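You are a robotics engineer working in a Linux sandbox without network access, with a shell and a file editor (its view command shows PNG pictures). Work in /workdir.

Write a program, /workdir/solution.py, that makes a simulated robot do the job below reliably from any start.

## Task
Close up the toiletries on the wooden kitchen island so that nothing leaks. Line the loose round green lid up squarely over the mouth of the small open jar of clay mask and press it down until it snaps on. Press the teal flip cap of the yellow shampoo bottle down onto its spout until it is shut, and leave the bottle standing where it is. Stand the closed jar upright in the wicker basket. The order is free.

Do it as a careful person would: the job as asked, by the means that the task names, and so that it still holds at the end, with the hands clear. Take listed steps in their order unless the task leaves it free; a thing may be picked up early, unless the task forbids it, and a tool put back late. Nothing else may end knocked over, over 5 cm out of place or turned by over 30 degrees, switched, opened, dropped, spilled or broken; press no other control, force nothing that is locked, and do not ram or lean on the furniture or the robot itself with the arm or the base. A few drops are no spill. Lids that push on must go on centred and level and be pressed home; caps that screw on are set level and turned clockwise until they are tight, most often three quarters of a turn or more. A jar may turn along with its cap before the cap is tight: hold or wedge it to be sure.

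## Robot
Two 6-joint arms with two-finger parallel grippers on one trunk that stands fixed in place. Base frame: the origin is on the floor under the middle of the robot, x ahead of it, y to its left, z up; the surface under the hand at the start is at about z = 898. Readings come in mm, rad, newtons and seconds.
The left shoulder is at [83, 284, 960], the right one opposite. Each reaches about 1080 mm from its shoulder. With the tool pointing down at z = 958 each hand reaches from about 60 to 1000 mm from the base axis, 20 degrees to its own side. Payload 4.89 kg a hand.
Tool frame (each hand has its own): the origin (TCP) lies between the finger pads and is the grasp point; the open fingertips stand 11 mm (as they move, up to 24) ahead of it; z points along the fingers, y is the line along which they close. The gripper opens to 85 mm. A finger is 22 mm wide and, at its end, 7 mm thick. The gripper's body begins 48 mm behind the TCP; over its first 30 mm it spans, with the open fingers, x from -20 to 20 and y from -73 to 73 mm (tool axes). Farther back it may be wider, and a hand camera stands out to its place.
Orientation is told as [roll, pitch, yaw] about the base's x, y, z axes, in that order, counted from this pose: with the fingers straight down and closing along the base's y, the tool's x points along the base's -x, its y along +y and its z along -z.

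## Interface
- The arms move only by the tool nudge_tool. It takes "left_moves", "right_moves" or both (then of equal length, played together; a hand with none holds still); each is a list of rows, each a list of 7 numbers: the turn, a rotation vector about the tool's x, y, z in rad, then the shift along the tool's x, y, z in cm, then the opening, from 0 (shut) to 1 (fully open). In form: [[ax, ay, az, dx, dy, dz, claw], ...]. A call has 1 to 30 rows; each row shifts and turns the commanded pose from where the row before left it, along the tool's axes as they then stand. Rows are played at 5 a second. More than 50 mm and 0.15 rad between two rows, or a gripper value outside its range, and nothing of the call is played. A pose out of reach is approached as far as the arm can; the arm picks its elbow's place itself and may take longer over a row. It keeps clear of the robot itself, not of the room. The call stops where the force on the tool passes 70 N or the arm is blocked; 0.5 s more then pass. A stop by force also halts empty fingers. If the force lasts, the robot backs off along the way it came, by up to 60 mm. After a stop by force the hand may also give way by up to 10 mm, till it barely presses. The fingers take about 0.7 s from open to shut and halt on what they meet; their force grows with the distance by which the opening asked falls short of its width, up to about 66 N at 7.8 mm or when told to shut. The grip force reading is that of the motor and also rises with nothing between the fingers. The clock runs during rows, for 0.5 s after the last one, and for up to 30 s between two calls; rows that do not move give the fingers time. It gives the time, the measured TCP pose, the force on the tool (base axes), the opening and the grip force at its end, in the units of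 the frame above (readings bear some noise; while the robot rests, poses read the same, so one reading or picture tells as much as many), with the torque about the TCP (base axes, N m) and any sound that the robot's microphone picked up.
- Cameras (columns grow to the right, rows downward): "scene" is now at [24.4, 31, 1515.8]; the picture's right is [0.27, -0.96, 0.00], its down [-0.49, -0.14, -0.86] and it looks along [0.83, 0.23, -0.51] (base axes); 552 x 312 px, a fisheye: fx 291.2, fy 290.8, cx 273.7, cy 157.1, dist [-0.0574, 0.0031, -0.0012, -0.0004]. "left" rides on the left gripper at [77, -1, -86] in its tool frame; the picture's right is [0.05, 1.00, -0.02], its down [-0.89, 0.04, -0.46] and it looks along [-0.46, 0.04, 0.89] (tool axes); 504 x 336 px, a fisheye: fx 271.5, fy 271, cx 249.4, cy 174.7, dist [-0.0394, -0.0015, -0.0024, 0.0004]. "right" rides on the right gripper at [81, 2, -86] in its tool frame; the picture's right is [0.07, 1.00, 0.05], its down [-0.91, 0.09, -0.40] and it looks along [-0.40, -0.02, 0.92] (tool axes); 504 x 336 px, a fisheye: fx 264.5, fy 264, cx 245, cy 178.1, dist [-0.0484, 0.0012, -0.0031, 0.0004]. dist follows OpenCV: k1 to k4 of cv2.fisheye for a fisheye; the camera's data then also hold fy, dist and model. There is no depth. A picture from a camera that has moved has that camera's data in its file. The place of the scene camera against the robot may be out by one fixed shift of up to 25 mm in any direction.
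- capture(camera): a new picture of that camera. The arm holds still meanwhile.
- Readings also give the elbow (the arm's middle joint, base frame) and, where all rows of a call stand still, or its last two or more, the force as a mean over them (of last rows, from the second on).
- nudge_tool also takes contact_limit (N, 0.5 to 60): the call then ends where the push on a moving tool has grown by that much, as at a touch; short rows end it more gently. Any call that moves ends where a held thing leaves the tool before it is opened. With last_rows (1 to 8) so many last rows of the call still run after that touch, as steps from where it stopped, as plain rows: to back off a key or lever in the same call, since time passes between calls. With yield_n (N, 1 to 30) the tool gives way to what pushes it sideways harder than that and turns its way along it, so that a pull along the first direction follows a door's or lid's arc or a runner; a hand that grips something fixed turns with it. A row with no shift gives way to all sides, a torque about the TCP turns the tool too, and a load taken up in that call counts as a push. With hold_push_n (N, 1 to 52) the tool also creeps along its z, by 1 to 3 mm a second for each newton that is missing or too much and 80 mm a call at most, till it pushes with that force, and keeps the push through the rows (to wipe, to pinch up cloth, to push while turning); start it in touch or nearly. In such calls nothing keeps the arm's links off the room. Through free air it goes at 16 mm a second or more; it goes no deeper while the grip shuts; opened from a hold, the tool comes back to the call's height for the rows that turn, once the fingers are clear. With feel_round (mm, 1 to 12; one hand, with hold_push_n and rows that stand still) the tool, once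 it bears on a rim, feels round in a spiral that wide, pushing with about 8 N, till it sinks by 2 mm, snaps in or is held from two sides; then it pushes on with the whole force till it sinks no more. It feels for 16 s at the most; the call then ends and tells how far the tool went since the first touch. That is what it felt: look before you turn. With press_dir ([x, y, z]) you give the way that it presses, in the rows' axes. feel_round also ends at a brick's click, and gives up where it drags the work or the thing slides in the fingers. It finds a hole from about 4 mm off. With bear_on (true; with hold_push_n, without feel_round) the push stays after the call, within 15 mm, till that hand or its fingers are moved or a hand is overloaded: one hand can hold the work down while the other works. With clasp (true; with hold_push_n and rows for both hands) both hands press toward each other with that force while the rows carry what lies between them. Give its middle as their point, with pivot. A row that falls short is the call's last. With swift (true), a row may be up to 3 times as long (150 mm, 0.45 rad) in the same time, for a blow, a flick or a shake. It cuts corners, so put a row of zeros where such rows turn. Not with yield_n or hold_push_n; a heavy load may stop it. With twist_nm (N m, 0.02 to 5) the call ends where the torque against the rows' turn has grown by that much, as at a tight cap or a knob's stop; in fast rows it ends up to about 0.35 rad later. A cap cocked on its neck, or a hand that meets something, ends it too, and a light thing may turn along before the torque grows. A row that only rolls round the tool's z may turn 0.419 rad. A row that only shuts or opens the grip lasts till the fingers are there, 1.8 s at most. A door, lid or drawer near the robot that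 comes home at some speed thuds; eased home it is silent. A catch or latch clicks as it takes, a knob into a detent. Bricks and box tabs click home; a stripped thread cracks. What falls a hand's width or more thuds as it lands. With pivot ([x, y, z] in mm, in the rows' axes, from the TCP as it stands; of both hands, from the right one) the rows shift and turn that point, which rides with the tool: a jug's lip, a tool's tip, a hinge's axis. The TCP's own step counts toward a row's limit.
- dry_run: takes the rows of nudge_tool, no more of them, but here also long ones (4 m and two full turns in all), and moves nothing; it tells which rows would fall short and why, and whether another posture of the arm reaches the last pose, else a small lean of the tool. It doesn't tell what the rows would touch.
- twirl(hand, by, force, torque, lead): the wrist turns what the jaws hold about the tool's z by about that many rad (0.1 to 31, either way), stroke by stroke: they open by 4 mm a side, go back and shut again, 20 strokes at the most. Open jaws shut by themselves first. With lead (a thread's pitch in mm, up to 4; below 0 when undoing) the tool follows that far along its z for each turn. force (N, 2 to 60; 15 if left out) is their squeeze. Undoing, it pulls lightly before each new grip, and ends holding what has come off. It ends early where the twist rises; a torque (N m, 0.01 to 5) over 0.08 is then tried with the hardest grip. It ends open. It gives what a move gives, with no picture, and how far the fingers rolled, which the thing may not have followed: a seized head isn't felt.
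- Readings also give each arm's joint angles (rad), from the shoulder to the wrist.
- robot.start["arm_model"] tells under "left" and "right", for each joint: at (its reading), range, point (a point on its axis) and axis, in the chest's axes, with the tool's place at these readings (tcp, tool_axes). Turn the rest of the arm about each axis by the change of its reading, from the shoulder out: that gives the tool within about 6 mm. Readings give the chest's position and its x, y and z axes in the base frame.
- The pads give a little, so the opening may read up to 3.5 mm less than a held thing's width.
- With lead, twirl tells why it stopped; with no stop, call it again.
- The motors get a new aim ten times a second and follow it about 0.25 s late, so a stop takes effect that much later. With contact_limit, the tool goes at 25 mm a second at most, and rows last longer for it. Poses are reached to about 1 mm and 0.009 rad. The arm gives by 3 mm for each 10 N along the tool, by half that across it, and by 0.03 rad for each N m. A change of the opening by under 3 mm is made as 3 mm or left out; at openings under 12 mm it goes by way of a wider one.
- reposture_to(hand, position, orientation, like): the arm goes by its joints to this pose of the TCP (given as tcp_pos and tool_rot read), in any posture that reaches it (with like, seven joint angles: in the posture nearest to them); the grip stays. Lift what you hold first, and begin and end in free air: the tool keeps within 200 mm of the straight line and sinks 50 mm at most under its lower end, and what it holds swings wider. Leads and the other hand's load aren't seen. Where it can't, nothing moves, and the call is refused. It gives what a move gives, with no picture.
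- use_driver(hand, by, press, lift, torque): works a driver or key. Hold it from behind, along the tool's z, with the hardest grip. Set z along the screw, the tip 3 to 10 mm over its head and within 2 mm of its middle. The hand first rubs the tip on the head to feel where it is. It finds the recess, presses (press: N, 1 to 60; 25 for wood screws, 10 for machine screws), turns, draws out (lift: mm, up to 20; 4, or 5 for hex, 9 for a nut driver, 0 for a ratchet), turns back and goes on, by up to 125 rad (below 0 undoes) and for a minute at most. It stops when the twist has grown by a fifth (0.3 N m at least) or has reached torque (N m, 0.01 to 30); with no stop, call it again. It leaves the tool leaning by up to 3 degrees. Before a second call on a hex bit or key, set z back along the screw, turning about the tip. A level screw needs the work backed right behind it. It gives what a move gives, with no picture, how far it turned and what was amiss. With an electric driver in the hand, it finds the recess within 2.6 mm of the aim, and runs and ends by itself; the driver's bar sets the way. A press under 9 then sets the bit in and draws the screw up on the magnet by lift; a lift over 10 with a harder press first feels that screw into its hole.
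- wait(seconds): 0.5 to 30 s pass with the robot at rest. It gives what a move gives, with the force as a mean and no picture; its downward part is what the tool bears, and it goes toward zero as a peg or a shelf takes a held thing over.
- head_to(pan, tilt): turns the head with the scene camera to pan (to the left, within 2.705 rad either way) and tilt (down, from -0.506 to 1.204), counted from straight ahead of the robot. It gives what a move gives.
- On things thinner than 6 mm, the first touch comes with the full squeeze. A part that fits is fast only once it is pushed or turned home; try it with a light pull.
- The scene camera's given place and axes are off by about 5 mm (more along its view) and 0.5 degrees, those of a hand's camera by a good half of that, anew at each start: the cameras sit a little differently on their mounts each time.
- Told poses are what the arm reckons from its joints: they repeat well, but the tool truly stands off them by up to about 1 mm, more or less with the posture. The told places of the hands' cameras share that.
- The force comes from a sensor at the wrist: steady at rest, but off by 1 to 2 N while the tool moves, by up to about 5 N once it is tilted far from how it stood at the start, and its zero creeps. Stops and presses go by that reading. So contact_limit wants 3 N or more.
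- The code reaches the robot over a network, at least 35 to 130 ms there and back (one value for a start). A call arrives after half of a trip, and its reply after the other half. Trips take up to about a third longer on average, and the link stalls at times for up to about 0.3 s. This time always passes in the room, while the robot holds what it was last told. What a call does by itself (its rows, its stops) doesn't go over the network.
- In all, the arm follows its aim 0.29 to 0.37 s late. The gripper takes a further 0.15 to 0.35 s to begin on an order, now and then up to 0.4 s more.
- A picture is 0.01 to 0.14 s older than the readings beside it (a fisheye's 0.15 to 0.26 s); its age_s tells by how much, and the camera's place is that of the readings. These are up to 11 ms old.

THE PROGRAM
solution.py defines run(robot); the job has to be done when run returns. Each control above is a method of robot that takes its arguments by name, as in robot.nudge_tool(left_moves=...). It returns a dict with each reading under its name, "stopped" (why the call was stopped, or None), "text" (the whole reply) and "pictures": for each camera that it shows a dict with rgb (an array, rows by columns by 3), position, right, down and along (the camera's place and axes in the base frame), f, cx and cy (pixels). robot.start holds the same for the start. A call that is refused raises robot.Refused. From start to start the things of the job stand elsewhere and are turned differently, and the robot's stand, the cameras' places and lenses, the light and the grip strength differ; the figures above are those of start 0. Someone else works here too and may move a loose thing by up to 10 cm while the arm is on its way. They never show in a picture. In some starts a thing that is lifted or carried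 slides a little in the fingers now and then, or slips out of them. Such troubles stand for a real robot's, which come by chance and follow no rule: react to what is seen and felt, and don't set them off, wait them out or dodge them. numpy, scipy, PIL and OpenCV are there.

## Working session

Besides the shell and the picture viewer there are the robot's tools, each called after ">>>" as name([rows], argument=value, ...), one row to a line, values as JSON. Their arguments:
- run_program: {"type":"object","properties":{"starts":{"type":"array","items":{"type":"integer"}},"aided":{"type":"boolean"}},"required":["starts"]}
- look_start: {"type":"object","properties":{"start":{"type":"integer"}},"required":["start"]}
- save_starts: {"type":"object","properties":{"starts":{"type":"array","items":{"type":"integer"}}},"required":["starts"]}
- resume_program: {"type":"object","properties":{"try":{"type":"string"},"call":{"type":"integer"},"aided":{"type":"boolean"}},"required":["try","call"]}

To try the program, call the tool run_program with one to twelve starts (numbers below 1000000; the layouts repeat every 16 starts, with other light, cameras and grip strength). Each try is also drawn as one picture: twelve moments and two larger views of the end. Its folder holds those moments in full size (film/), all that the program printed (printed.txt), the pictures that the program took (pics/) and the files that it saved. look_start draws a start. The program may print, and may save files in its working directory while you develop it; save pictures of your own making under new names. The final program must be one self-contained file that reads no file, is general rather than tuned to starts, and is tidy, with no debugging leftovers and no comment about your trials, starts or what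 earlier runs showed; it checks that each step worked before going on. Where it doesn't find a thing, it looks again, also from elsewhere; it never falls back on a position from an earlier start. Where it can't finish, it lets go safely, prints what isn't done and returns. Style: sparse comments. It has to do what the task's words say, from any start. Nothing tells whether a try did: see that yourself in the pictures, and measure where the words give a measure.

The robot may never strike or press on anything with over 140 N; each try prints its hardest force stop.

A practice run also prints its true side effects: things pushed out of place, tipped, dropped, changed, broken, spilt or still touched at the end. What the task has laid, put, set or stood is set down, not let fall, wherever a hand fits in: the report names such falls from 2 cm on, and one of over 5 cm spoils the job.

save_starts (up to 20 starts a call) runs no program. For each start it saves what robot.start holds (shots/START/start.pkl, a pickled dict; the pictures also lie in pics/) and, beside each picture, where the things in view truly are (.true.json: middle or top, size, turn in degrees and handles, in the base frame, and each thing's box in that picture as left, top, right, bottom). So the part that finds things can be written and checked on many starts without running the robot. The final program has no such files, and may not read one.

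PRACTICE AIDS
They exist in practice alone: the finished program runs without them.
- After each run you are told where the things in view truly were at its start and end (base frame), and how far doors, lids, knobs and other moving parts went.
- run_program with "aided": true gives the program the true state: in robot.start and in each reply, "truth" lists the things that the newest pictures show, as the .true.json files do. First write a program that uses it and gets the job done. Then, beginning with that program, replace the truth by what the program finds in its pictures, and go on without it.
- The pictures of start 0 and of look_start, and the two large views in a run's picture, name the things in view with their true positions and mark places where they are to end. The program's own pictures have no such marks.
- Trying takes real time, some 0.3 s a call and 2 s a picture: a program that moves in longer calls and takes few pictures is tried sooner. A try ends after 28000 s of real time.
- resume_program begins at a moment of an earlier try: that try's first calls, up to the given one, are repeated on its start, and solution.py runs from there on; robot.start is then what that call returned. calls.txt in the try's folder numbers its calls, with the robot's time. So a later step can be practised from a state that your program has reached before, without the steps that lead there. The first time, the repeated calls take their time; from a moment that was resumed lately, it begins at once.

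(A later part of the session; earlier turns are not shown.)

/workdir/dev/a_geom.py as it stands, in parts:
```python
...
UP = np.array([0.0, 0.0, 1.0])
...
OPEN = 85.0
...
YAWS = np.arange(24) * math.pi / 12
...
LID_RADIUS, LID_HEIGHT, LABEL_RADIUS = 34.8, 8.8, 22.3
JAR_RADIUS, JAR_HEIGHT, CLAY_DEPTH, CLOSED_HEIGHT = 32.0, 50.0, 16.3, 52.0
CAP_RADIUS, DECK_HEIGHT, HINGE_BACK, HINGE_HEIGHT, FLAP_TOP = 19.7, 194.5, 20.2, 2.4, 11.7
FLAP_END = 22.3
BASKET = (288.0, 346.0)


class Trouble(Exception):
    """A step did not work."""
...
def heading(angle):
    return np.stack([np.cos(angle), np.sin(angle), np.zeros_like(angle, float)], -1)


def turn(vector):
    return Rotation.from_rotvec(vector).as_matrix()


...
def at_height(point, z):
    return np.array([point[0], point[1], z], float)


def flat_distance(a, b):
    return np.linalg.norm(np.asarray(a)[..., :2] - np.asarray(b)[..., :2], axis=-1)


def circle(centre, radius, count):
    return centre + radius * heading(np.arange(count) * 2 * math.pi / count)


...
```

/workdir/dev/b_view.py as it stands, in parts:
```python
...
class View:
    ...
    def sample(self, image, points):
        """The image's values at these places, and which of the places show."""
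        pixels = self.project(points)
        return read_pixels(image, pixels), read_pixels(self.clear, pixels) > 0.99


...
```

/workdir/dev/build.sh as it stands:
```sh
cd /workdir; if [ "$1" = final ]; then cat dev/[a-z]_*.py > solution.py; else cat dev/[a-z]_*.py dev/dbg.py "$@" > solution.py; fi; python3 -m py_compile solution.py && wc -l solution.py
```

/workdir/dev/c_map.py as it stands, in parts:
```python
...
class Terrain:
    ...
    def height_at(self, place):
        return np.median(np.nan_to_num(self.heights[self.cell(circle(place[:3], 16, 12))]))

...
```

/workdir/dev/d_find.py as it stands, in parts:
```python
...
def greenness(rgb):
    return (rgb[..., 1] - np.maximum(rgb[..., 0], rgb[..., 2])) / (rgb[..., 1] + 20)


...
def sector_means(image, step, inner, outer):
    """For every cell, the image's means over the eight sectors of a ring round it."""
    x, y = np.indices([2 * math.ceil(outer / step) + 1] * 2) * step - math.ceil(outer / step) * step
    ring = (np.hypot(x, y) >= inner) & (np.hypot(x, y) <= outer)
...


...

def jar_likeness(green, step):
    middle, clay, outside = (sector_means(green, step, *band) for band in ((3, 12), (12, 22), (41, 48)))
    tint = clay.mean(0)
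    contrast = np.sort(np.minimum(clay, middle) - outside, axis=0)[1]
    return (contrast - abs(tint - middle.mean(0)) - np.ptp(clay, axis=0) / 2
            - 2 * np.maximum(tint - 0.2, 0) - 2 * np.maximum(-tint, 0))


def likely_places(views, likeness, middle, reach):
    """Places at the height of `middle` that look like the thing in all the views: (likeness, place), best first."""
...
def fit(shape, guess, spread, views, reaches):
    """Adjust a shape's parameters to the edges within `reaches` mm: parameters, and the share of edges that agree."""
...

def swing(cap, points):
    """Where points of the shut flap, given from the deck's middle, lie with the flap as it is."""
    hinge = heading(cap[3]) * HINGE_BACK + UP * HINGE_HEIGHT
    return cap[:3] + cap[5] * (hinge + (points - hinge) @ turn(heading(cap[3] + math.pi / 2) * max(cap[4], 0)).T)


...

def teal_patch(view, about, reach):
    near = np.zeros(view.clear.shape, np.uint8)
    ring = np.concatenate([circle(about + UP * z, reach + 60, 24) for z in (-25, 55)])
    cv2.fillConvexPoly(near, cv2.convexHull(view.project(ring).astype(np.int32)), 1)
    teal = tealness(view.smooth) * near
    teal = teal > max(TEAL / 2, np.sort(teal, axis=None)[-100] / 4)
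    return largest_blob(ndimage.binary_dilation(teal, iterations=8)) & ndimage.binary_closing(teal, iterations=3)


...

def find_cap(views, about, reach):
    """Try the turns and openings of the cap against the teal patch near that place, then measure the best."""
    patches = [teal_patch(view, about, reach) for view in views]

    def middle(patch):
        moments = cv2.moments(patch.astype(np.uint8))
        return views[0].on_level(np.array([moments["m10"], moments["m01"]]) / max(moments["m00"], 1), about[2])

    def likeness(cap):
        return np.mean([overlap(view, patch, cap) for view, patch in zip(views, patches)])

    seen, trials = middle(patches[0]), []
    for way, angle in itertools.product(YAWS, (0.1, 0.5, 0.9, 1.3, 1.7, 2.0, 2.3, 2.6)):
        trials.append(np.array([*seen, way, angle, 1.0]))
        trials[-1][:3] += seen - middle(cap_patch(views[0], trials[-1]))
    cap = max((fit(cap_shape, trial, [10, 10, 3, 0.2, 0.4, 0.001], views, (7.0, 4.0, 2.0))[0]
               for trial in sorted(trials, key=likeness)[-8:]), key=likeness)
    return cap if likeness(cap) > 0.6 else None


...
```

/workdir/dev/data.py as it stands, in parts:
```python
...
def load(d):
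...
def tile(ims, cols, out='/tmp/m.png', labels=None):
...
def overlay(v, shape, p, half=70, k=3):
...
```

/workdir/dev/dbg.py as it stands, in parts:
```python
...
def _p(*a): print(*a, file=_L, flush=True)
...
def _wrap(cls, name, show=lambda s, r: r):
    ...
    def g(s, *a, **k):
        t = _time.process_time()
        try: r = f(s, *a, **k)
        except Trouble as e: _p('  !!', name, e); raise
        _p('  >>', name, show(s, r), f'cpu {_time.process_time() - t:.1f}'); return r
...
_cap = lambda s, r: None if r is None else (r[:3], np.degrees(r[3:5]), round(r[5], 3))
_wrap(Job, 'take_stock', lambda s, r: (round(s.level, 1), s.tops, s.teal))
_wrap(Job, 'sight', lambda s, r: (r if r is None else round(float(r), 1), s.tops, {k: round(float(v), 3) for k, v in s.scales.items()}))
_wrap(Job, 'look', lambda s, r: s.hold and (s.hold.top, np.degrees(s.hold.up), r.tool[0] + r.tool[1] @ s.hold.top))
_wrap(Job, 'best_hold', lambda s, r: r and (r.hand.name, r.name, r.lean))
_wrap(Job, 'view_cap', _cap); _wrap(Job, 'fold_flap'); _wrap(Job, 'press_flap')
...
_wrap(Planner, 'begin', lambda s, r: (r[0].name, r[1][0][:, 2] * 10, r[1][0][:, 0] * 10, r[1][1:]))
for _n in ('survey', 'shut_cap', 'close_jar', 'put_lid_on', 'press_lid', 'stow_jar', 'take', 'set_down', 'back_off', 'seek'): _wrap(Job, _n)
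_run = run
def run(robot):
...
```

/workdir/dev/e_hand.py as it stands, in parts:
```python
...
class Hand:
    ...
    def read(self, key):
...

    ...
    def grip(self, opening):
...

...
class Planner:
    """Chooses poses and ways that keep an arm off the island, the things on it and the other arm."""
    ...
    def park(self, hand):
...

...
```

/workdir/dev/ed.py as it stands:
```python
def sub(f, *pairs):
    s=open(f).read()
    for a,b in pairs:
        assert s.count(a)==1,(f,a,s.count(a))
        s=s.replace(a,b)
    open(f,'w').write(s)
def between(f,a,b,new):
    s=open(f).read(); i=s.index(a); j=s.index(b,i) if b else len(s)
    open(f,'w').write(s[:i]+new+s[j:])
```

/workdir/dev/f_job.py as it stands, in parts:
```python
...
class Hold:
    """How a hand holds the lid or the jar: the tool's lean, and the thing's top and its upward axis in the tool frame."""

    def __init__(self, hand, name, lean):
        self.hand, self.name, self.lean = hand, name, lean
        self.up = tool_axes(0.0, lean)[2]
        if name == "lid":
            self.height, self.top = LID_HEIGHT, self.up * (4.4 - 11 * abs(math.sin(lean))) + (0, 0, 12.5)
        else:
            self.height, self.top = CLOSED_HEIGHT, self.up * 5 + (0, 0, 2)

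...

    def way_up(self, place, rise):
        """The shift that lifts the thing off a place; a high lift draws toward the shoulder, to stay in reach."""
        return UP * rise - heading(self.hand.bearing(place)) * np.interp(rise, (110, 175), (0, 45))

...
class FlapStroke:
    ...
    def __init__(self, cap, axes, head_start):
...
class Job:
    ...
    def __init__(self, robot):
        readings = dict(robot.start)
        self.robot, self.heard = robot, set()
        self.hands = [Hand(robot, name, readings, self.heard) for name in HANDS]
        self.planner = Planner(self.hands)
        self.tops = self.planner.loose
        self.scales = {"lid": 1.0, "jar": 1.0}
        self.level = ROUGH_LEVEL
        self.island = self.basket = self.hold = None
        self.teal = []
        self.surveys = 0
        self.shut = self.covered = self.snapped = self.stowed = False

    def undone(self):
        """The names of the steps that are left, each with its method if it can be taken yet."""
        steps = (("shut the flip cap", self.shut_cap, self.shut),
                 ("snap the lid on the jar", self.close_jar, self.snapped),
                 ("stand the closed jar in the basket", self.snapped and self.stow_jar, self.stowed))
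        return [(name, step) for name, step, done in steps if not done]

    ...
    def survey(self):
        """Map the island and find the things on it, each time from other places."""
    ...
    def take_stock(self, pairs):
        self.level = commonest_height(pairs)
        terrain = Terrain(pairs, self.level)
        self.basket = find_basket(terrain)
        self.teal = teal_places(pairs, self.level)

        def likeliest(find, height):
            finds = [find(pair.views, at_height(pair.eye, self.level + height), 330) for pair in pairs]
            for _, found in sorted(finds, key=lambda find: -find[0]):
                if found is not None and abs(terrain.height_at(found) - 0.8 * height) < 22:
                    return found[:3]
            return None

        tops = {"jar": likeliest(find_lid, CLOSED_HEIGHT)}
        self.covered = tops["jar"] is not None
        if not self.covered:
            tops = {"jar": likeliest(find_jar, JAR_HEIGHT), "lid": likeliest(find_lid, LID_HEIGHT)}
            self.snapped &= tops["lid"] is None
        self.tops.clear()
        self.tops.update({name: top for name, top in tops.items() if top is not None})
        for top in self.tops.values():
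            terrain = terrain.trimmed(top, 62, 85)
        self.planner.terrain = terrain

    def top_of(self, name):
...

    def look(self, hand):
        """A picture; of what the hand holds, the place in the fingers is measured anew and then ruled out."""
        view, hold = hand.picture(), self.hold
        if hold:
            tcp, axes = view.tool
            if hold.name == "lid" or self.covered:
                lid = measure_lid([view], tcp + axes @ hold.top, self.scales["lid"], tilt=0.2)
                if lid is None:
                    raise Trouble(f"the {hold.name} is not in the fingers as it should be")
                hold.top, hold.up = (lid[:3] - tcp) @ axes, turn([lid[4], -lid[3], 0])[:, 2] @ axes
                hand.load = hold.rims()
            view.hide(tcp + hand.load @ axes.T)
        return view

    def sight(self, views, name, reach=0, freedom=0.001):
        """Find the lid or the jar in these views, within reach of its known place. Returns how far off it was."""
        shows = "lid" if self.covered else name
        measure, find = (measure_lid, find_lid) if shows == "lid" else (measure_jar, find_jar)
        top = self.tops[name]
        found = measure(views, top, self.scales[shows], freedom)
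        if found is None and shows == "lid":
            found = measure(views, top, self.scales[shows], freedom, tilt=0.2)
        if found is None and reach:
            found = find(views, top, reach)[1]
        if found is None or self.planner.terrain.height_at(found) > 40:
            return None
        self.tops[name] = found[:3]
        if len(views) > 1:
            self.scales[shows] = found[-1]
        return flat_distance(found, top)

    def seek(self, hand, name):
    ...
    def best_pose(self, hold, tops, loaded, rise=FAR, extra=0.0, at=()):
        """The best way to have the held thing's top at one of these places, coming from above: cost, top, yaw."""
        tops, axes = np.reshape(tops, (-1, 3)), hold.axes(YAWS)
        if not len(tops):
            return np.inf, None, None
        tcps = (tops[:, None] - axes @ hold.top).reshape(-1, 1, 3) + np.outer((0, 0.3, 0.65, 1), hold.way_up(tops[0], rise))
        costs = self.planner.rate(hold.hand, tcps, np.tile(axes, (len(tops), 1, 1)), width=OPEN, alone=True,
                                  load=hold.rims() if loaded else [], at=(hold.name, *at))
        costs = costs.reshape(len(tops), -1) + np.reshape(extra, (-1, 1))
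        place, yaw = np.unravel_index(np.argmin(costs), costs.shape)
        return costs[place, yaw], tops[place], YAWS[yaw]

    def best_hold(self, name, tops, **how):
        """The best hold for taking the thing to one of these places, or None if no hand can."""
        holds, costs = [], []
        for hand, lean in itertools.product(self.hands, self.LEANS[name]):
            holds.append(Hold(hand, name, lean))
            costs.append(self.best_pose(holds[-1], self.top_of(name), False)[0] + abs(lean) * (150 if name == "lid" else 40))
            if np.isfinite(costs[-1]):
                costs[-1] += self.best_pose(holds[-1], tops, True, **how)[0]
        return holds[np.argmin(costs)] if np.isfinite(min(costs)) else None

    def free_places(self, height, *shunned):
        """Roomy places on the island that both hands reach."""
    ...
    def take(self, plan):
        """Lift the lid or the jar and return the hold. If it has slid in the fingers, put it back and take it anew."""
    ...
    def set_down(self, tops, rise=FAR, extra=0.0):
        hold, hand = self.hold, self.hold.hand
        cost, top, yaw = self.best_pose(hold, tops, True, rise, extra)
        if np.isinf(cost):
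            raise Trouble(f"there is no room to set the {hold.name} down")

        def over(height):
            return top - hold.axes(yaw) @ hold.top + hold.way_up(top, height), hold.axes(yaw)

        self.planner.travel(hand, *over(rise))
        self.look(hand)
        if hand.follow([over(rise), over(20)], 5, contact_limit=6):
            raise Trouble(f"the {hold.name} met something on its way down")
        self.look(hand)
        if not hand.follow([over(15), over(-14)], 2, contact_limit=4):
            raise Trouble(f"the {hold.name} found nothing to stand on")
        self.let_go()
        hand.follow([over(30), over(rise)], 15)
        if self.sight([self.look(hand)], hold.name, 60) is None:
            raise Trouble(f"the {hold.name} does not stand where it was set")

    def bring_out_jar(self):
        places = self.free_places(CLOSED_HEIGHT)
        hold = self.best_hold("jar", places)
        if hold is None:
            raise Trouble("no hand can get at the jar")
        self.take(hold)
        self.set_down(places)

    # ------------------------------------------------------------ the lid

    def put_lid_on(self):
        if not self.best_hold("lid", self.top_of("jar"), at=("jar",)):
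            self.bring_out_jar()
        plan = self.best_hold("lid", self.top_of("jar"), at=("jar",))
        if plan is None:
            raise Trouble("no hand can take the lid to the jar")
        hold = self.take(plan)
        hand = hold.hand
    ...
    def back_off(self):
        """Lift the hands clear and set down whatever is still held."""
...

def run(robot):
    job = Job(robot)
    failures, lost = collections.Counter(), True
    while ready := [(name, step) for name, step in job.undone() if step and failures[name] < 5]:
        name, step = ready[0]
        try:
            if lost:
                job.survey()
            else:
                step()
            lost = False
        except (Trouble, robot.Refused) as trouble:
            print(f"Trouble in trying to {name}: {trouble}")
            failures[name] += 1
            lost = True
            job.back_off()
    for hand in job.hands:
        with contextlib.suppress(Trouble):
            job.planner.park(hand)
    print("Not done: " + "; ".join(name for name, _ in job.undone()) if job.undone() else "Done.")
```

View /tmp/m.png

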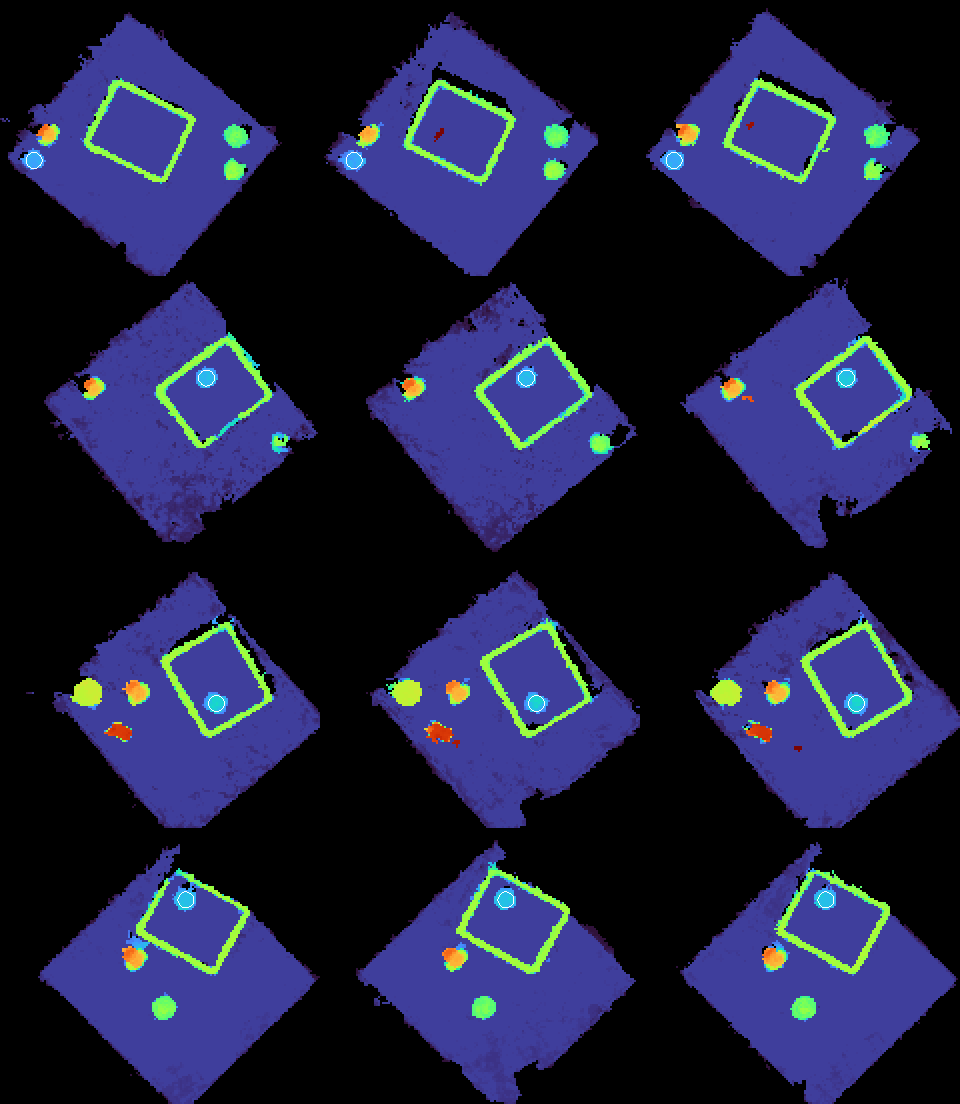

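```bash
cd /workdir && python3 - <<'E'
exec(open('dev/ed.py').read())
sub('dev/a_geom.py',("FLAP_END = 22.3\n","FLAP_END = 22.3\nON_ITS_SIDE = 1.47\n"))
sub('dev/d_find.py',
('''def jar_likeness(''','''def underside_likeness(green, step):
    middle, ring, outside = (sector_means(green, step, *band) for band in ((4, 17), (26, 33), (43, 50)))
    return (np.minimum(middle, ring) - np.maximum(outside, 0.12)).min(0)


def jar_likeness('''),
('''def swing(cap, points):''','''def tumbled_ring(p, depth, radius):
    """A ring round a thing that has tumbled, at this depth under the top of its lid.

    Parameters: the place just over where it can be gripped, the heading and the tilt of its axis, and its length.
    """
    middle = p[:3] - UP * (p[5] - LID_HEIGHT / 2 if p[4] > 2.3 else LID_HEIGHT / 2)
    return middle + circle(UP * (LID_HEIGHT / 2 - depth), radius, 48) @ turn(heading(p[3] - math.pi / 2) * p[4])


def tumbled_shape(p):
    parts = [((0, LID_RADIUS), (LID_HEIGHT, LID_RADIUS)), ((4, JAR_RADIUS), (p[5], JAR_RADIUS - 1.5))]
    return [([np.concatenate([tumbled_ring(p, *ring) for ring in part]) for part in parts],
             lambda rgb: 100 * np.minimum(rgb[..., 2] / (rgb[..., 0] + 20), 1) + 60 * greenness(rgb), False)]


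def swing(cap, points):'''),
('''def teal_patch(''','''def measure_tumbled(views, guess):
    """How well a tumbled thing shows about there, by its outline and its green lid, and its parameters if it does."""
    thing, agreed = fit(tumbled_shape, guess, [15, 15, 3, 0.3, 0.001, 0.001], views, (12.0, 7.0, 4.0, 2.0))
    greens = [view.sample(greenness(view.smooth), tumbled_ring(thing, 4, LID_RADIUS - 1))[0] for view in views]
    green = np.mean(np.array(greens) > 0.08)
    return (agreed + green, thing) if agreed > 0.6 and green > 0.25 else (0, None)


def teal_patch('''),
('''def find_cap(''','''def find_upturned_lid(pairs, level):
    finds = [measure_tumbled(pair.views, [*place, 0, math.pi, LID_HEIGHT]) for pair in pairs for _, place
             in likely_places(pair.views, underside_likeness, at_height(pair.eye, level + LID_HEIGHT), 330)]
    return max(finds, key=lambda find: find[0], default=(0, None))[1]


def find_fallen_jar(pairs, terrain):
    """Try the closed jar, upside down and on its side, against every hump of about its height in the map."""
    humps, count = ndimage.label(ndimage.binary_opening(abs(terrain.heights - 62) < 24, iterations=2))
    finds = []
    for hump in range(count):
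        place = terrain.grid[humps == hump + 1].mean(0)
        guesses = [[*place + UP * CLOSED_HEIGHT, 0, math.pi, CLOSED_HEIGHT]]
        guesses += [[*place + UP * 40 + heading(way) * 21, way, ON_ITS_SIDE, CLOSED_HEIGHT] for way in YAWS[::3]]
        for pair in sorted(pairs, key=lambda pair: flat_distance(pair.eye, place))[:3]:
            finds += [measure_tumbled(pair.views, guess) for guess in guesses]
    return max(finds, key=lambda find: find[0], default=(0, None))[1]


def find_cap('''))
E
cat > /tmp/a.py <<'E'
exec(open('/workdir/dev/data.py').read())
_m=measure_tumbled; S=[]
def measure_tumbled(*a):
    r=_m(*a)
    if r[0]: S.append((round(float(r[0]),2),round(np.degrees(r[1][3])),round(np.degrees(r[1][4]))))
    return r
for d,k,pairs,ter,T in pickle.load(open('/tmp/tumb.pkl','rb')):
    t=time.process_time(); S.clear(); j=find_fallen_jar(pairs,ter); l=find_upturned_lid(pairs,ter.level)
    ax=np.array(T['lid']['centre'])-T['clay mask jar']['centre']
    print(d[-10:],k,T['lid']['centre'],round(np.degrees(math.atan2(ax[1],ax[0]))),'jar',j,'lid',l,f'{time.process_time()-t:.1f}s',round(np.nanmax(ter.heights)),'\n      ',sorted(S)[::-1][:9])
E
python3 /tmp/a.py
```

```text
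023_start0 0 [754.0, 459.0, 903.0] 0 jar None lid None 3.5s 232 
       []
023_start0 1 [754.0, 459.0, 903.0] 0 jar None lid None 3.4s 312 
       []
023_start0 2 [754.0, 459.0, 903.0] 0 jar None lid None 3.5s 288 
       []
023_start2 0 [987.0, -230.0, 918.0] 0 jar None lid None 3.5s 232 
       []
023_start2 1 [987.0, -230.0, 918.0] 0 jar None lid None 3.4s 232 
       []
023_start2 2 [987.0, -230.0, 918.0] 0 jar None lid None 3.4s 240 
       []
023_start4 0 [811.0, -279.0, 934.0] -23 jar [ 811.36 -275.82  939.55    5.88    1.47   52.  ] lid None 3.4s 264 
       [(1.72, 337, 84), (1.71, -23, 84), (1.54, 338, 84), (1.51, -22, 84), (1.2, 342, 84), (1.17, -18, 84)]
023_start4 1 [811.0, -279.0, 934.0] -23 jar [ 810.38 -277.06  936.95    5.84    1.47   52.  ] lid None 3.3s 280 
       [(1.64, 335, 84), (1.61, -25, 84), (1.48, 337, 84), (1.46, -23, 84), (1.39, -22, 84), (1.36, 337, 84)]
023_start4 2 [811.0, -279.0, 934.0] -23 jar [ 810.96 -276.06  937.19   -0.41    1.47   52.  ] lid None 3.3s 344 
       [(1.56, -23, 84), (1.54, 336, 84), (1.48, -20, 84), (1.46, 340, 84), (1.46, -20, 84), (1.45, 338, 84)]
023_start9 0 [1108.0, -148.0, 918.0] 0 jar None lid None 5.0s 232 
       []
023_start9 1 [1108.0, -148.0, 918.0] 0 jar None lid None 3.5s 232 
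       []
023_start9 2 [1108.0, -148.0, 918.0] 0 jar None lid None 3.4s 232 
       []
026_start0 0 [554.0, 207.0, 903.0] -130 jar None lid [553.74 209.12 908.71  -0.36   3.14   8.8 ] 3.7s 208 
       [(1.57, -21, 180), (1.54, 4, 180), (1.52, 45, 180)]
026_start3 0 [650.0, 118.0, 899.0] -135 jar None lid [650.21 120.51 905.46  -0.35   3.14   8.8 ] 3.6s 232 
       [(2.0, -20, 180), (1.81, 25, 180), (1.52, 50, 180)]
026_start8 0 [689.0, -7.0, 904.0] 88 jar [ 682.87 -220.81  954.24    0.63    3.14   52.  ] lid [687.19  -6.54 909.26   0.86   3.14   8.8 ] 3.7s 224 
       [(2.0, 49, 180), (1.93, -48, 180), (1.84, 47, 180), (1.84, 37, 180), (1.72, -38, 180), (1.18, 36, 180)]
```

```bash
cd /workdir && cat > /tmp/b.py <<'E'
exec(open('/workdir/dev/data.py').read())
ims=[]
for d,k,pairs,ter,T in pickle.load(open('/tmp/tumb.pkl','rb')):
    if T['clay mask jar']['tilt']<170 or k==2: continue
    place=at_height(T['lid']['centre'],ter.level+52)+(4,-4,0); out=[]
    for pair in sorted(pairs, key=lambda pair: flat_distance(pair.eye, place))[:4]:
        p,a=fit(tumbled_shape,[*place,0,math.pi,52],[15,15,3,.3,.001,.001],pair.views,(12.,7.,4.,2.))
        g=np.array([v.sample(greenness(v.smooth),tumbled_ring(p,4,LID_RADIUS-1))[0] for v in pair.views])
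        out.append(f"{np.round(p[:3]-T['lid']['centre']-UP*48)} a{a:.2f} g{np.percentile(g,(75,90))}")
        ims.append(overlay(pair.views[0],tumbled_shape,p,40,2))
    print(d[-7:],*out)
tile(ims,8)
E
python3 /tmp/b.py
```

```text
_start0 [-0.  3.  2.] a0.98 g[-0.01 -0.01] [2. 3. 1.] a0.93 g[-0.    0.01] [0. 6. 2.] a0.99 g[-0.01  0.  ] [5. 6. 0.] a1.00 g[-0.    0.02]
_start0 [1. 2. 3.] a0.98 g[-0.01 -0.01] [3. 3. 2.] a1.00 g[-0.  0.] [2. 6. 2.] a0.95 g[-0.01 -0.01] [-0.  6.  2.] a0.99 g[-0.01  0.  ]
_start2 [ 2. -1.  3.] a0.98 g[0.02 0.05] [ 3.  0. -1.] a0.99 g[0.02 0.05] [ 3. -2. -2.] a0.99 g[0.04 0.12] [ 6. -1. -2.] a1.00 g[0.03 0.09]
_start2 [ 2. -2.  1.] a1.00 g[0.02 0.05] [ 4. -1. -0.] a1.00 g[0.02 0.04] [3. 1. 1.] a1.00 g[0.01 0.07] [ 7. -3.  0.] a1.00 g[0.   0.03]
_start9 [ 7.  4. -4.] a0.97 g[0.   0.04] [ 7.  1. -7.] a0.98 g[0.01 0.05] [11. 11. -6.] a1.00 g[0.   0.01] [ 6. -3. -7.] a0.99 g[-0.03  0.04]
_start9 [ 5.  2. -2.] a0.97 g[0.01 0.06] [ 7.  7. -4.] a0.96 g[0.03 0.06] [ 5. -0. -6.] a0.98 g[0.04 0.07] [ 4. -4. -8.] a0.00 g[0. 0.]
```

View /tmp/m.png

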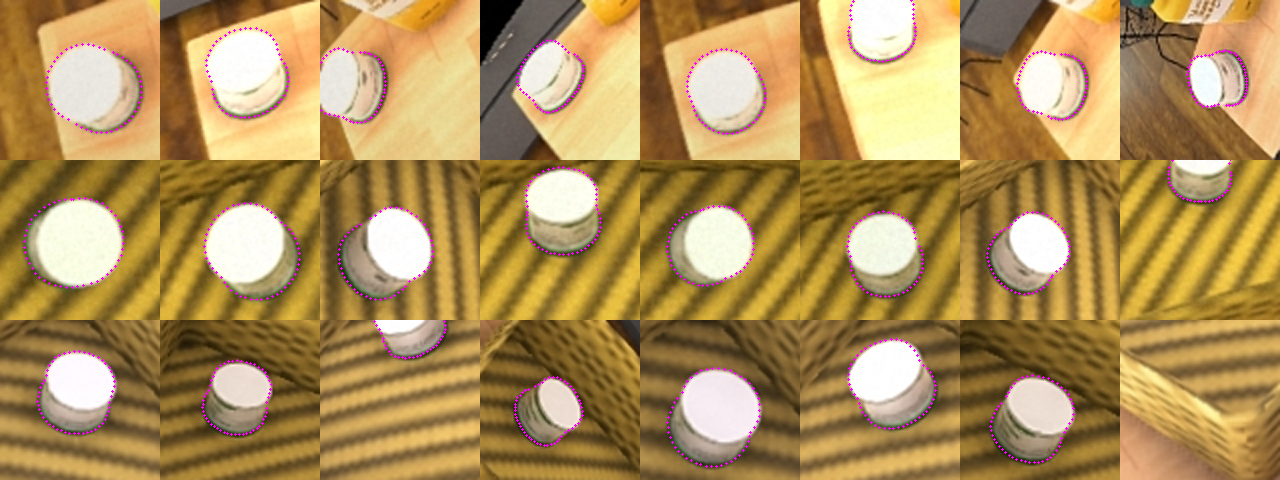

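```bash
cd /workdir && python3 - <<'E'
exec(open('dev/ed.py').read())
sub('dev/d_find.py',
('''    green = np.mean(np.array(greens) > 0.08)
    return (agreed + green, thing) if agreed > 0.6 and green > 0.25 else (0, None)
''','''    score = agreed + np.mean(np.array(greens) > 0.08) / 2
    return (score, thing) if score > 0.8 else (0, None)
'''),
('''"""Try the closed jar, upside down and on its side, against every hump of about its height in the map."""''',
 '''"""Try the closed jar, either way up and on its side, against every hump of about its height in the map."""'''),
("""        guesses = [[*place + UP * CLOSED_HEIGHT, 0, math.pi, CLOSED_HEIGHT]]
""","""        guesses = [[*place + UP * CLOSED_HEIGHT, 0, tilt, CLOSED_HEIGHT] for tilt in (0, math.pi)]
"""))
sub('dev/f_job.py',
('''    def __init__(self, hand, name, lean):
        self.hand, self.name, self.lean = hand, name, lean
''','''    def __init__(self, hand, name, lean, yaws=YAWS, swing=0.0):
        self.hand, self.name, self.lean, self.yaws, self.swing = hand, name, lean, yaws, swing
'''),
('''    def way_up(self, place, rise):''','''    def swung(self):
        """The hold for setting down, once the hand has swung about the line of its grip."""
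        if not self.swing:
            return self
        hold = Hold(self.hand, self.name, self.lean + self.swing)
        hold.height, hold.top = 46.0, self.top + 5 * (hold.up - self.up)
        return hold

    def way_up(self, place, rise):'''),
("self.island = self.basket = self.hold = None","self.island = self.basket = self.hold = self.tumbled = None"),
('''        steps = (("shut the flip cap", self.shut_cap, self.shut),
                 ("snap the lid on the jar", self.close_jar, self.snapped),
                 ("stand the closed jar in the basket", self.snapped and self.stow_jar, self.stowed))
''','''        upright = self.tumbled is None
        steps = (("shut the flip cap", self.shut_cap, self.shut),
                 ("set upright what has tumbled", self.turn_over, upright),
                 ("snap the lid on the jar", upright and self.close_jar, self.snapped),
                 ("stand the closed jar in the basket", upright and self.snapped and self.stow_jar, self.stowed))
'''),
("abs(terrain.height_at(found) - 0.8 * height) < 22","abs(terrain.height_at(found) - height + 3) < 27"),
('''        tops = {"jar": likeliest(find_lid, CLOSED_HEIGHT)}
        self.covered = tops["jar"] is not None
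        if not self.covered:
            tops = {"jar": likeliest(find_jar, JAR_HEIGHT), "lid": likeliest(find_lid, LID_HEIGHT)}
            self.snapped &= tops["lid"] is None
        self.tops.clear()
        self.tops.update({name: top for name, top in tops.items() if top is not None})
''','''        tops, tumbled = {"jar": likeliest(find_lid, CLOSED_HEIGHT)}, None
        if tops["jar"] is None:
            tops = {"jar": likeliest(find_jar, JAR_HEIGHT), "lid": likeliest(find_lid, LID_HEIGHT)}
            if tops["lid"] is None:
                tops["lid"] = tumbled = find_upturned_lid(pairs, self.level)
            if tops["lid"] is None and self.snapped:
                tumbled = find_fallen_jar(pairs, terrain)
                tops = {"jar": tumbled}
        self.tumbled = tumbled if tumbled is not None and tumbled[4] > 1 else None
        self.covered = "lid" not in tops
        self.snapped &= self.covered
        self.tops.clear()
        self.tops.update({name: top[:3] for name, top in tops.items() if top is not None})
'''),
("""            if hold.name == "lid" or self.covered:
""","""            if (hold.name == "lid" or self.covered) and self.tumbled is None:
"""),
('''        shows = "lid" if self.covered else name
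        measure, find = (measure_lid, find_lid) if shows == "lid" else (measure_jar, find_jar)
        top = self.tops[name]
        found = measure(views, top, self.scales[shows], freedom)
        if found is None and shows == "lid":
            found = measure(views, top, self.scales[shows], freedom, tilt=0.2)
        if found is None and reach:
            found = find(views, top, reach)[1]
        if found is None or self.planner.terrain.height_at(found) > 40:
            return None
        self.tops[name] = found[:3]
        if len(views) > 1:
            self.scales[shows] = found[-1]
        return flat_distance(found, top)
''','''        top, shows = self.tops[name], "lid" if self.covered else name
        measure, find = (measure_lid, find_lid) if shows == "lid" else (measure_jar, find_jar)
        if self.tumbled is not None:
            found = measure_tumbled(views, [*top, *self.tumbled[3:]])[1]
        else:
            found = measure(views, top, self.scales[shows], freedom)
            if found is None and shows == "lid":
                found = measure(views, top, self.scales[shows], freedom, tilt=0.2)
            if found is None and reach:
                found = find(views, top, reach)[1]
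            if found is not None and len(views) > 1:
                self.scales[shows] = found[-1]
        if found is None or self.planner.terrain.height_at(found) > 40:
            return None
        self.tops[name] = found[:3]
        return flat_distance(found, top)
'''),
("""        tops, axes = np.reshape(tops, (-1, 3)), hold.axes(YAWS)
""","""        yaws = YAWS if loaded else hold.yaws
        tops, axes = np.reshape(tops, (-1, 3)), hold.axes(yaws)
"""),
("tops[place], YAWS[yaw]","tops[place], yaws[yaw]"),
('''    def best_hold(self, name, tops, **how):
        """The best hold for taking the thing to one of these places, or None if no hand can."""
        holds, costs = [], []
        for hand, lean in itertools.product(self.hands, self.LEANS[name]):
            holds.append(Hold(hand, name, lean))
            costs.append(self.best_pose(holds[-1], self.top_of(name), False)[0] + abs(lean) * (150 if name == "lid" else 40))
            if np.isfinite(costs[-1]):
                costs[-1] += self.best_pose(holds[-1], tops, True, **how)[0]
        return holds[np.argmin(costs)] if np.isfinite(min(costs)) else None
''','''    def best_hold(self, name, tops, holds=None, **how):
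        """The best hold for taking the thing to one of these places, or None if no hand can."""
        holds = holds or [Hold(hand, name, lean) for hand in self.hands for lean in self.LEANS[name]]
        costs = []
        for hold in holds:
            cost = self.best_pose(hold, self.top_of(name), False)[0] + abs(hold.lean) * (150 if name == "lid" else 40)
            costs.append(cost + self.best_pose(hold.swung(), tops, True, **how)[0] if np.isfinite(cost) else cost)
        return holds[np.argmin(costs)] if np.isfinite(min(costs)) else None
'''),
("""        if self.sight([self.look(hand)], hold.name, 60) is None:""","""        if self.tumbled is None and self.sight([self.look(hand)], hold.name, 60) is None:"""),
('''    # ------------------------------------------------------------ the lid
''','''    def turn_over(self):
        """Give what has tumbled a good quarter turn, from which the lid topples on; lacking room, bring it out."""
        name, (way, tilt) = "jar" if self.covered else "lid", self.tumbled[3:5]
        by = 1.85 if name == "lid" else min(tilt, math.pi - ON_ITS_SIDE)
        for share, steepest in ((1, 1.11), (0, 1.8)):
            holds = [Hold(hand, name, lean, YAWS if tilt > 2.3 else np.array([yaw]), share * swing)
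                     for hand in self.hands for yaw, swing in ((way, by), (way + math.pi, -by))
                     for lean in np.arange(-1.05, 0.7, 0.1) if abs(lean + swing) < steepest]
            places = self.free_places(holds[0].swung().height)
            plan = self.best_hold(name, places, holds)
            if plan:
                self.hold = self.take(plan).swung()
                self.set_down(places)
                self.survey()
                return
        raise Trouble(f"no hand can get at the {name}")

    # ------------------------------------------------------------ the lid
'''))
between('dev/f_job.py',"def run(robot):",None,'''def run(robot):
    job = Job(robot)
    mishaps = (Trouble, robot.Refused, ValueError)
    attempts, lost = collections.Counter(), True
    while ready := [(name, step) for name, step in job.undone() if step and attempts[name] < 6]:
        name, step = ready[0]
        try:
            if lost:
                job.survey()
            else:
                step()
                attempts[name] += 1
            lost = False
        except mishaps as trouble:
            print(f"Trouble in trying to {name}: {trouble}")
            attempts[name] += 1
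            lost = True
            with contextlib.suppress(*mishaps):
                job.back_off()
    for hand in job.hands:
        with contextlib.suppress(*mishaps):
            job.planner.park(hand)
    print("Not done: " + "; ".join(name for name, _ in job.undone()) if job.undone() else "Done.")
''')
sub('dev/dbg.py',("except Trouble as e: _p('  !!', name, e); raise","except Exception as e: _p('  !!', name, e, '' if isinstance(e, Trouble) else _tb.format_exc()); raise"),
("s.tops, s.teal))","s.tops, s.teal, s.tumbled))"),("r.name, r.lean))","r.name, r.lean, r.swing))"),
("'stow_jar', 'take', ","'stow_jar', 'turn_over', 'seat_lid', "),("_run = run","_wrap(Job, 'take', lambda s, r: None)\n_run = run"))
E
python3 /tmp/a.py | cut -c1-170
cat > dev/faults.py <<'E'


_n = collections.Counter()
_travel = Planner.travel
def _travel2(s, hand, tcp, axes):
    job = _JOB[0]
    if job.hold and job.hold.name == 'jar' and job.snapped and hand is job.hold.hand and _n['drop'] < 2 and job.tumbled is None and not _n['tumbled']:
        _n['drop'] += 1
        if _n['drop'] == 1: _travel(s, hand, tcp, axes)
        hand.grip(OPEN); hand.grip(0.0); _p('  ** dropped jar')
    _n['tumbled'] += job.covered and job.tumbled is not None
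    return _travel(s, hand, tcp, axes)
Planner.travel = _travel2
_JOB = []; _init = Job.__init__
def _init2(s, r): _init(s, r); _JOB.append(s); s.shut = True
Job.__init__ = _init2
_stock = Job.take_stock
def _stock2(s, pairs):
    _stock(s, pairs)
    if s.surveys == 1: s.tumbled = np.array([*s.tops['lid'], 0, math.pi, LID_HEIGHT])
Job.take_stock = _stock2
E
sh dev/build.sh dev/faults.py
```

```text
023_start0 0 [754.0, 459.0, 903.0] 0 jar [754.36 465.38 952.38  -0.05   3.14  52.  ] lid None 3.6s 232 
       [(0.99, -3, 180), (0.98, 14, 180), (0.92, 8, 180), (0.89, 270, 84), (0.89, 97, 84), (0.83, 0, 0)]
023_start0 1 [754.0, 459.0, 903.0] 0 jar [754.54 461.08 954.    -0.02   3.14  52.  ] lid None 3.6s 312 
       [(0.99, -1, 180), (0.95, 84, 84), (0.95, -2, 180), (0.95, -13, 180), (0.88, 258, 84), (0.88, 32, 84), (0.84, 250, 84), (0.82, 41, 84), (0.82, 0, 0)]
023_start0 2 [754.0, 459.0, 903.0] 0 jar [753.79 461.54 952.48   0.44   3.14  52.  ] lid None 3.9s 288 
       [(0.99, 25, 180), (0.97, -13, 180), (0.97, -14, 180), (0.9, 97, 84), (0.85, 271, 84), (0.85, 104, 84)]
023_start2 0 [987.0, -230.0, 918.0] 0 jar [ 990.29 -232.15  963.57   -0.27    3.14   52.  ] lid None 3.9s 232 
       [(1.06, -15, 180), (1.0, 1, 180), (0.99, 1, 180), (0.86, 120, 84), (0.86, 0, 0), (0.81, 128, 84)]
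023_start2 1 [987.0, -230.0, 918.0] 0 jar [ 988.8  -232.45  967.08   -0.01    3.14   52.  ] lid None 3.8s 232 
       [(1.03, 0, 180), (1.02, -23, 180), (1.0, -8, 180), (0.96, 0, 0), (0.9, 0, 0), (0.88, 319, 84), (0.84, 147, 84), (0.83, 0, 0)]
023_start2 2 [987.0, -230.0, 918.0] 0 jar [ 993.22 -231.62  963.04   -0.12    3.14   52.  ] lid None 3.8s 240 
       [(1.05, -7, 180), (1.01, 1, 180), (1.0, 0, 180), (0.91, 0, 0), (0.87, 197, 84), (0.87, 0, 0), (0.86, 194, 84), (0.86, 23, 84), (0.86, 11, 84)]
023_start4 0 [811.0, -279.0, 934.0] -23 jar [ 811.36 -275.82  939.55    5.88    1.47   52.  ] lid None 3.8s 264 
       [(1.35, 337, 84), (1.34, -23, 84), (1.25, 338, 84), (1.23, -22, 84), (1.0, 342, 84), (0.97, -18, 84), (0.92, 70, 84), (0.9, 68, 84), (0.89, 70, 84)]
023_start4 1 [811.0, -279.0, 934.0] -23 jar [ 810.38 -277.06  936.95    5.84    1.47   52.  ] lid None 3.8s 280 
       [(1.31, 335, 84), (1.28, -25, 84), (1.23, 337, 84), (1.2, -23, 84), (1.16, -22, 84), (1.13, 337, 84), (0.87, 247, 84), (0.84, 251, 84), (0.84, 245, 84)]
023_start4 2 [811.0, -279.0, 934.0] -23 jar [ 810.96 -276.06  937.19   -0.41    1.47   52.  ] lid None 3.7s 344 
       [(1.27, -23, 84), (1.25, 336, 84), (1.24, -20, 84), (1.22, 340, 84), (1.21, 338, 84), (1.2, -20, 84), (0.87, -25, 180), (0.86, -4, 180), (0.83, 74, 84)]
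023_start9 0 [1108.0, -148.0, 918.0] 0 jar [1118.37 -137.51  960.08    0.07    3.14   52.  ] lid None 5.7s 232 
       [(1.0, 4, 180), (1.0, 2, 180), (0.99, 2, 180), (0.97, 227, 84), (0.97, 38, 84), (0.96, 343, 84), (0.95, -14, 84), (0.91, 0, 0), (0.9, 0, 0)]
023_start9 1 [1108.0, -148.0, 918.0] 0 jar [1113.41 -145.98  963.54    0.02    3.14   52.  ] lid None 3.8s 232 
       [(1.01, 6, 180), (1.01, 1, 180), (1.0, -6, 180), (0.92, 330, 84), (0.88, 44, 84), (0.88, 0, 0), (0.88, -23, 84), (0.85, 225, 84), (0.8, 0, 0)]
023_start9 2 [1108.0, -148.0, 918.0] 0 jar [1113.26 -146.98  958.87   -0.13    3.14   52.  ] lid None 3.7s 232 
       [(0.99, -8, 180), (0.98, 1, 180), (0.98, -13, 180), (0.96, 316, 84), (0.95, 0, 0), (0.93, 0, 0), (0.91, 0, 0), (0.91, -10, 84), (0.88, 341, 84)]
026_start0 0 [554.0, 207.0, 903.0] -130 jar [735.83 428.63 936.5    0.    -0.    52.  ] lid [553.74 209.12 908.71  -0.36   3.14   8.8 ] 4.1s 208 
       [(1.29, -21, 180), (1.27, 4, 180), (1.26, 45, 180), (0.93, 0, 0), (0.88, -1, 180), (0.86, -20, 180), (0.83, -18, 180), (0.81, 0, 0)]
026_start3 0 [650.0, 118.0, 899.0] -135 jar [816.89 285.79 940.07   0.    -0.    52.  ] lid [650.21 120.51 905.46  -0.35   3.14   8.8 ] 3.9s 232 
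       [(1.5, -20, 180), (1.41, 25, 180), (1.25, 50, 180), (0.98, 0, 0), (0.98, 0, 0), (0.86, 1, 180), (0.85, 32, 180), (0.85, 15, 180)]
026_start8 0 [689.0, -7.0, 904.0] 88 jar [ 682.87 -220.81  954.24    0.63    3.14   52.  ] lid [687.19  -6.54 909.26   0.86   3.14   8.8 ] 4.1s 224 
       [(1.5, 49, 180), (1.46, -48, 180), (1.42, 47, 180), (1.42, 37, 180), (1.36, -38, 180), (1.05, 36, 180), (0.93, 23, 180), (0.93, 0, 0), (0.89, -2, 180)]
1616 solution.py
```

>>> run_program(starts=[0,2,4,9], aided=true)

```text
start 0: the program ran to its end; ended at 837 s after 523 calls; force stops 0; side effects: cream jar tipped; cream jar was dropped, not set down; picture: runs/027_start0/film.png
truly, at the start (base frame, mm): clay mask jar middle [736.0, 425.0, 922.0], turned -27.0 degrees; junior shampoo bottle flip lid middle [875.0, 423.0, 1112.0], turned to 110.0 degrees (shut 0.0, open 150.0); lid middle [540.0, 51.0, 903.0], turned -35.0 degrees
truly, at the end (base frame, mm): clay mask jar middle [920.0, 154.0, 937.0], turned -15.0 degrees; junior shampoo bottle flip lid middle [875.0, 423.0, 1112.0], turned to 110.0 degrees (shut 0.0, open 150.0); cart basket top [870.0, 35.0, 904.0], turned -26.0 degrees
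truly, parts that move: junior shampoo bottle flip lid turns from 0 (shut) to 150 (open) degrees: 110 at the start, 110 to 110 on the way, 110 at the end; right island basket slides from 0 (shut) to 240 (open) mm: 0 at the start, 0 to 0 on the way, 0 at the end; left island basket slides from 0 (shut) to 240 (open) mm: 0 at the start, 0 to 0 on the way, 0 at the end
Trouble in trying to stand the closed jar in the basket: the jar is not in the fingers as it should be
Trouble in trying to stand the closed jar in the basket: the jar is not in the fingers as it should be
Trouble in trying to set upright what has tumbled: no hand can get at the jar
Trouble in trying to set upright what has tumbled: no hand can get at the jar
Trouble in trying to set upright what has tumbled: no hand can get at the jar
Trouble in trying to set upright what has tumbled: no hand can get at the jar
Not done: set upright what has tumbled; stand the closed jar in the basket

start 2: the program ran to its end; ended at 622 s after 399 calls; force stops 0; side effects: none; picture: runs/027_start2/film.png
truly, at the start (base frame, mm): clay mask jar middle [720.0, 40.0, 932.0], turned 52.0 degrees; junior shampoo bottle flip lid middle [965.0, 238.0, 1122.0], turned to 106.6 degrees (shut 0.0, open 150.0); cart basket top [930.0, -261.0, 913.0], turned -142.0 degrees; lid middle [584.0, -41.0, 912.0], turned -46.0 degrees
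truly, at the end (base frame, mm): clay mask jar middle [888.0, -239.0, 938.0], turned 90.0 degrees; junior shampoo bottle flip lid middle [965.0, 238.0, 1122.0], turned to 106.6 degrees (shut 0.0, open 150.0); cart basket top [931.0, -261.0, 913.0], turned -142.0 degrees
truly, parts that move: junior shampoo bottle flip lid turns from 0 (shut) to 150 (open) degrees: 106.6 at the start, 106.6 to 106.6 on the way, 106.6 at the end; right island basket slides from 0 (shut) to 240 (open) mm: 0 at the start, 0 to 0 on the way, 0 at the end; left island basket slides from 0 (shut) to 240 (open) mm: 0 at the start, 0 to 0 on the way, 0 at the end
Trouble in trying to stand the closed jar in the basket: the jar is not in the fingers as it should be
Trouble in trying to stand the closed jar in the basket: the jar is not in the fingers as it should be
Done.

start 4: the program ran to its end; ended at 654 s after 401 calls; force stops 0; side effects: cream jar/cap was dropped, not set down; picture: runs/027_start4/film.png
truly, at the start (base frame, mm): clay mask jar middle [653.0, -119.0, 917.0], turned -74.0 degrees; junior shampoo bottle flip lid middle [856.0, 63.0, 1101.0], turned to 131.2 degrees (shut 0.0, open 150.0); cart basket top [912.0, -259.0, 899.0], turned 120.0 degrees; spaghetti box middle [676.0, 113.0, 1023.0], turned -115.0 degrees; lid middle [530.0, -87.0, 897.0], turned -46.0 degrees
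truly, at the end (base frame, mm): clay mask jar middle [871.0, -290.0, 923.0], turned -109.0 degrees; junior shampoo bottle flip lid middle [856.0, 63.0, 1101.0], turned to 131.2 degrees (shut 0.0, open 150.0); cart basket top [912.0, -259.0, 899.0], turned 120.0 degrees
truly, parts that move: junior shampoo bottle flip lid turns from 0 (shut) to 150 (open) degrees: 131.2 at the start, 131.2 to 131.2 on the way, 131.2 at the end; right island basket slides from 0 (shut) to 240 (open) mm: 0 at the start, 0 to 0 on the way, 0 at the end; left island basket slides from 0 (shut) to 240 (open) mm: 0 at the start, 0 to 0 on the way, 0 at the end
Trouble in trying to stand the closed jar in the basket: the jar is not in the fingers as it should be
Trouble in trying to stand the closed jar in the basket: the jar is not in the fingers as it should be
Done.

start 9: the program ran to its end; ended at 677 s after 402 calls; force stops 0; side effects: none; picture: runs/027_start9/film.png
truly, at the start (base frame, mm): clay mask jar middle [685.0, 128.0, 932.0], turned -59.0 degrees; junior shampoo bottle flip lid middle [894.0, 74.0, 1118.0], turned to 124.3 degrees (shut 0.0, open 150.0); lid middle [559.0, -67.0, 912.0], turned -42.0 degrees; chili can middle [676.0, -64.0, 962.0], turned 45.0 degrees
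truly, at the end (base frame, mm): clay mask jar middle [999.0, -192.0, 938.0], turned 9.0 degrees; junior shampoo bottle flip lid middle [894.0, 74.0, 1118.0], turned to 124.3 degrees (shut 0.0, open 150.0); cart basket top [1024.0, -182.0, 913.0], turned 151.0 degrees
truly, parts that move: junior shampoo bottle flip lid turns from 0 (shut) to 150 (open) degrees: 124.3 at the start, 124.3 to 124.3 on the way, 124.3 at the end; right island basket slides from 0 (shut) to 240 (open) mm: 0 at the start, 0 to 0 on the way, 0 at the end; left island basket slides from 0 (shut) to 240 (open) mm: 0 at the start, 0 to 0 on the way, 0 at the end
Trouble in trying to stand the closed jar in the basket: the jar is not in the fingers as it should be
Trouble in trying to stand the closed jar in the basket: the jar is not in the fingers as it should be
Done.
```

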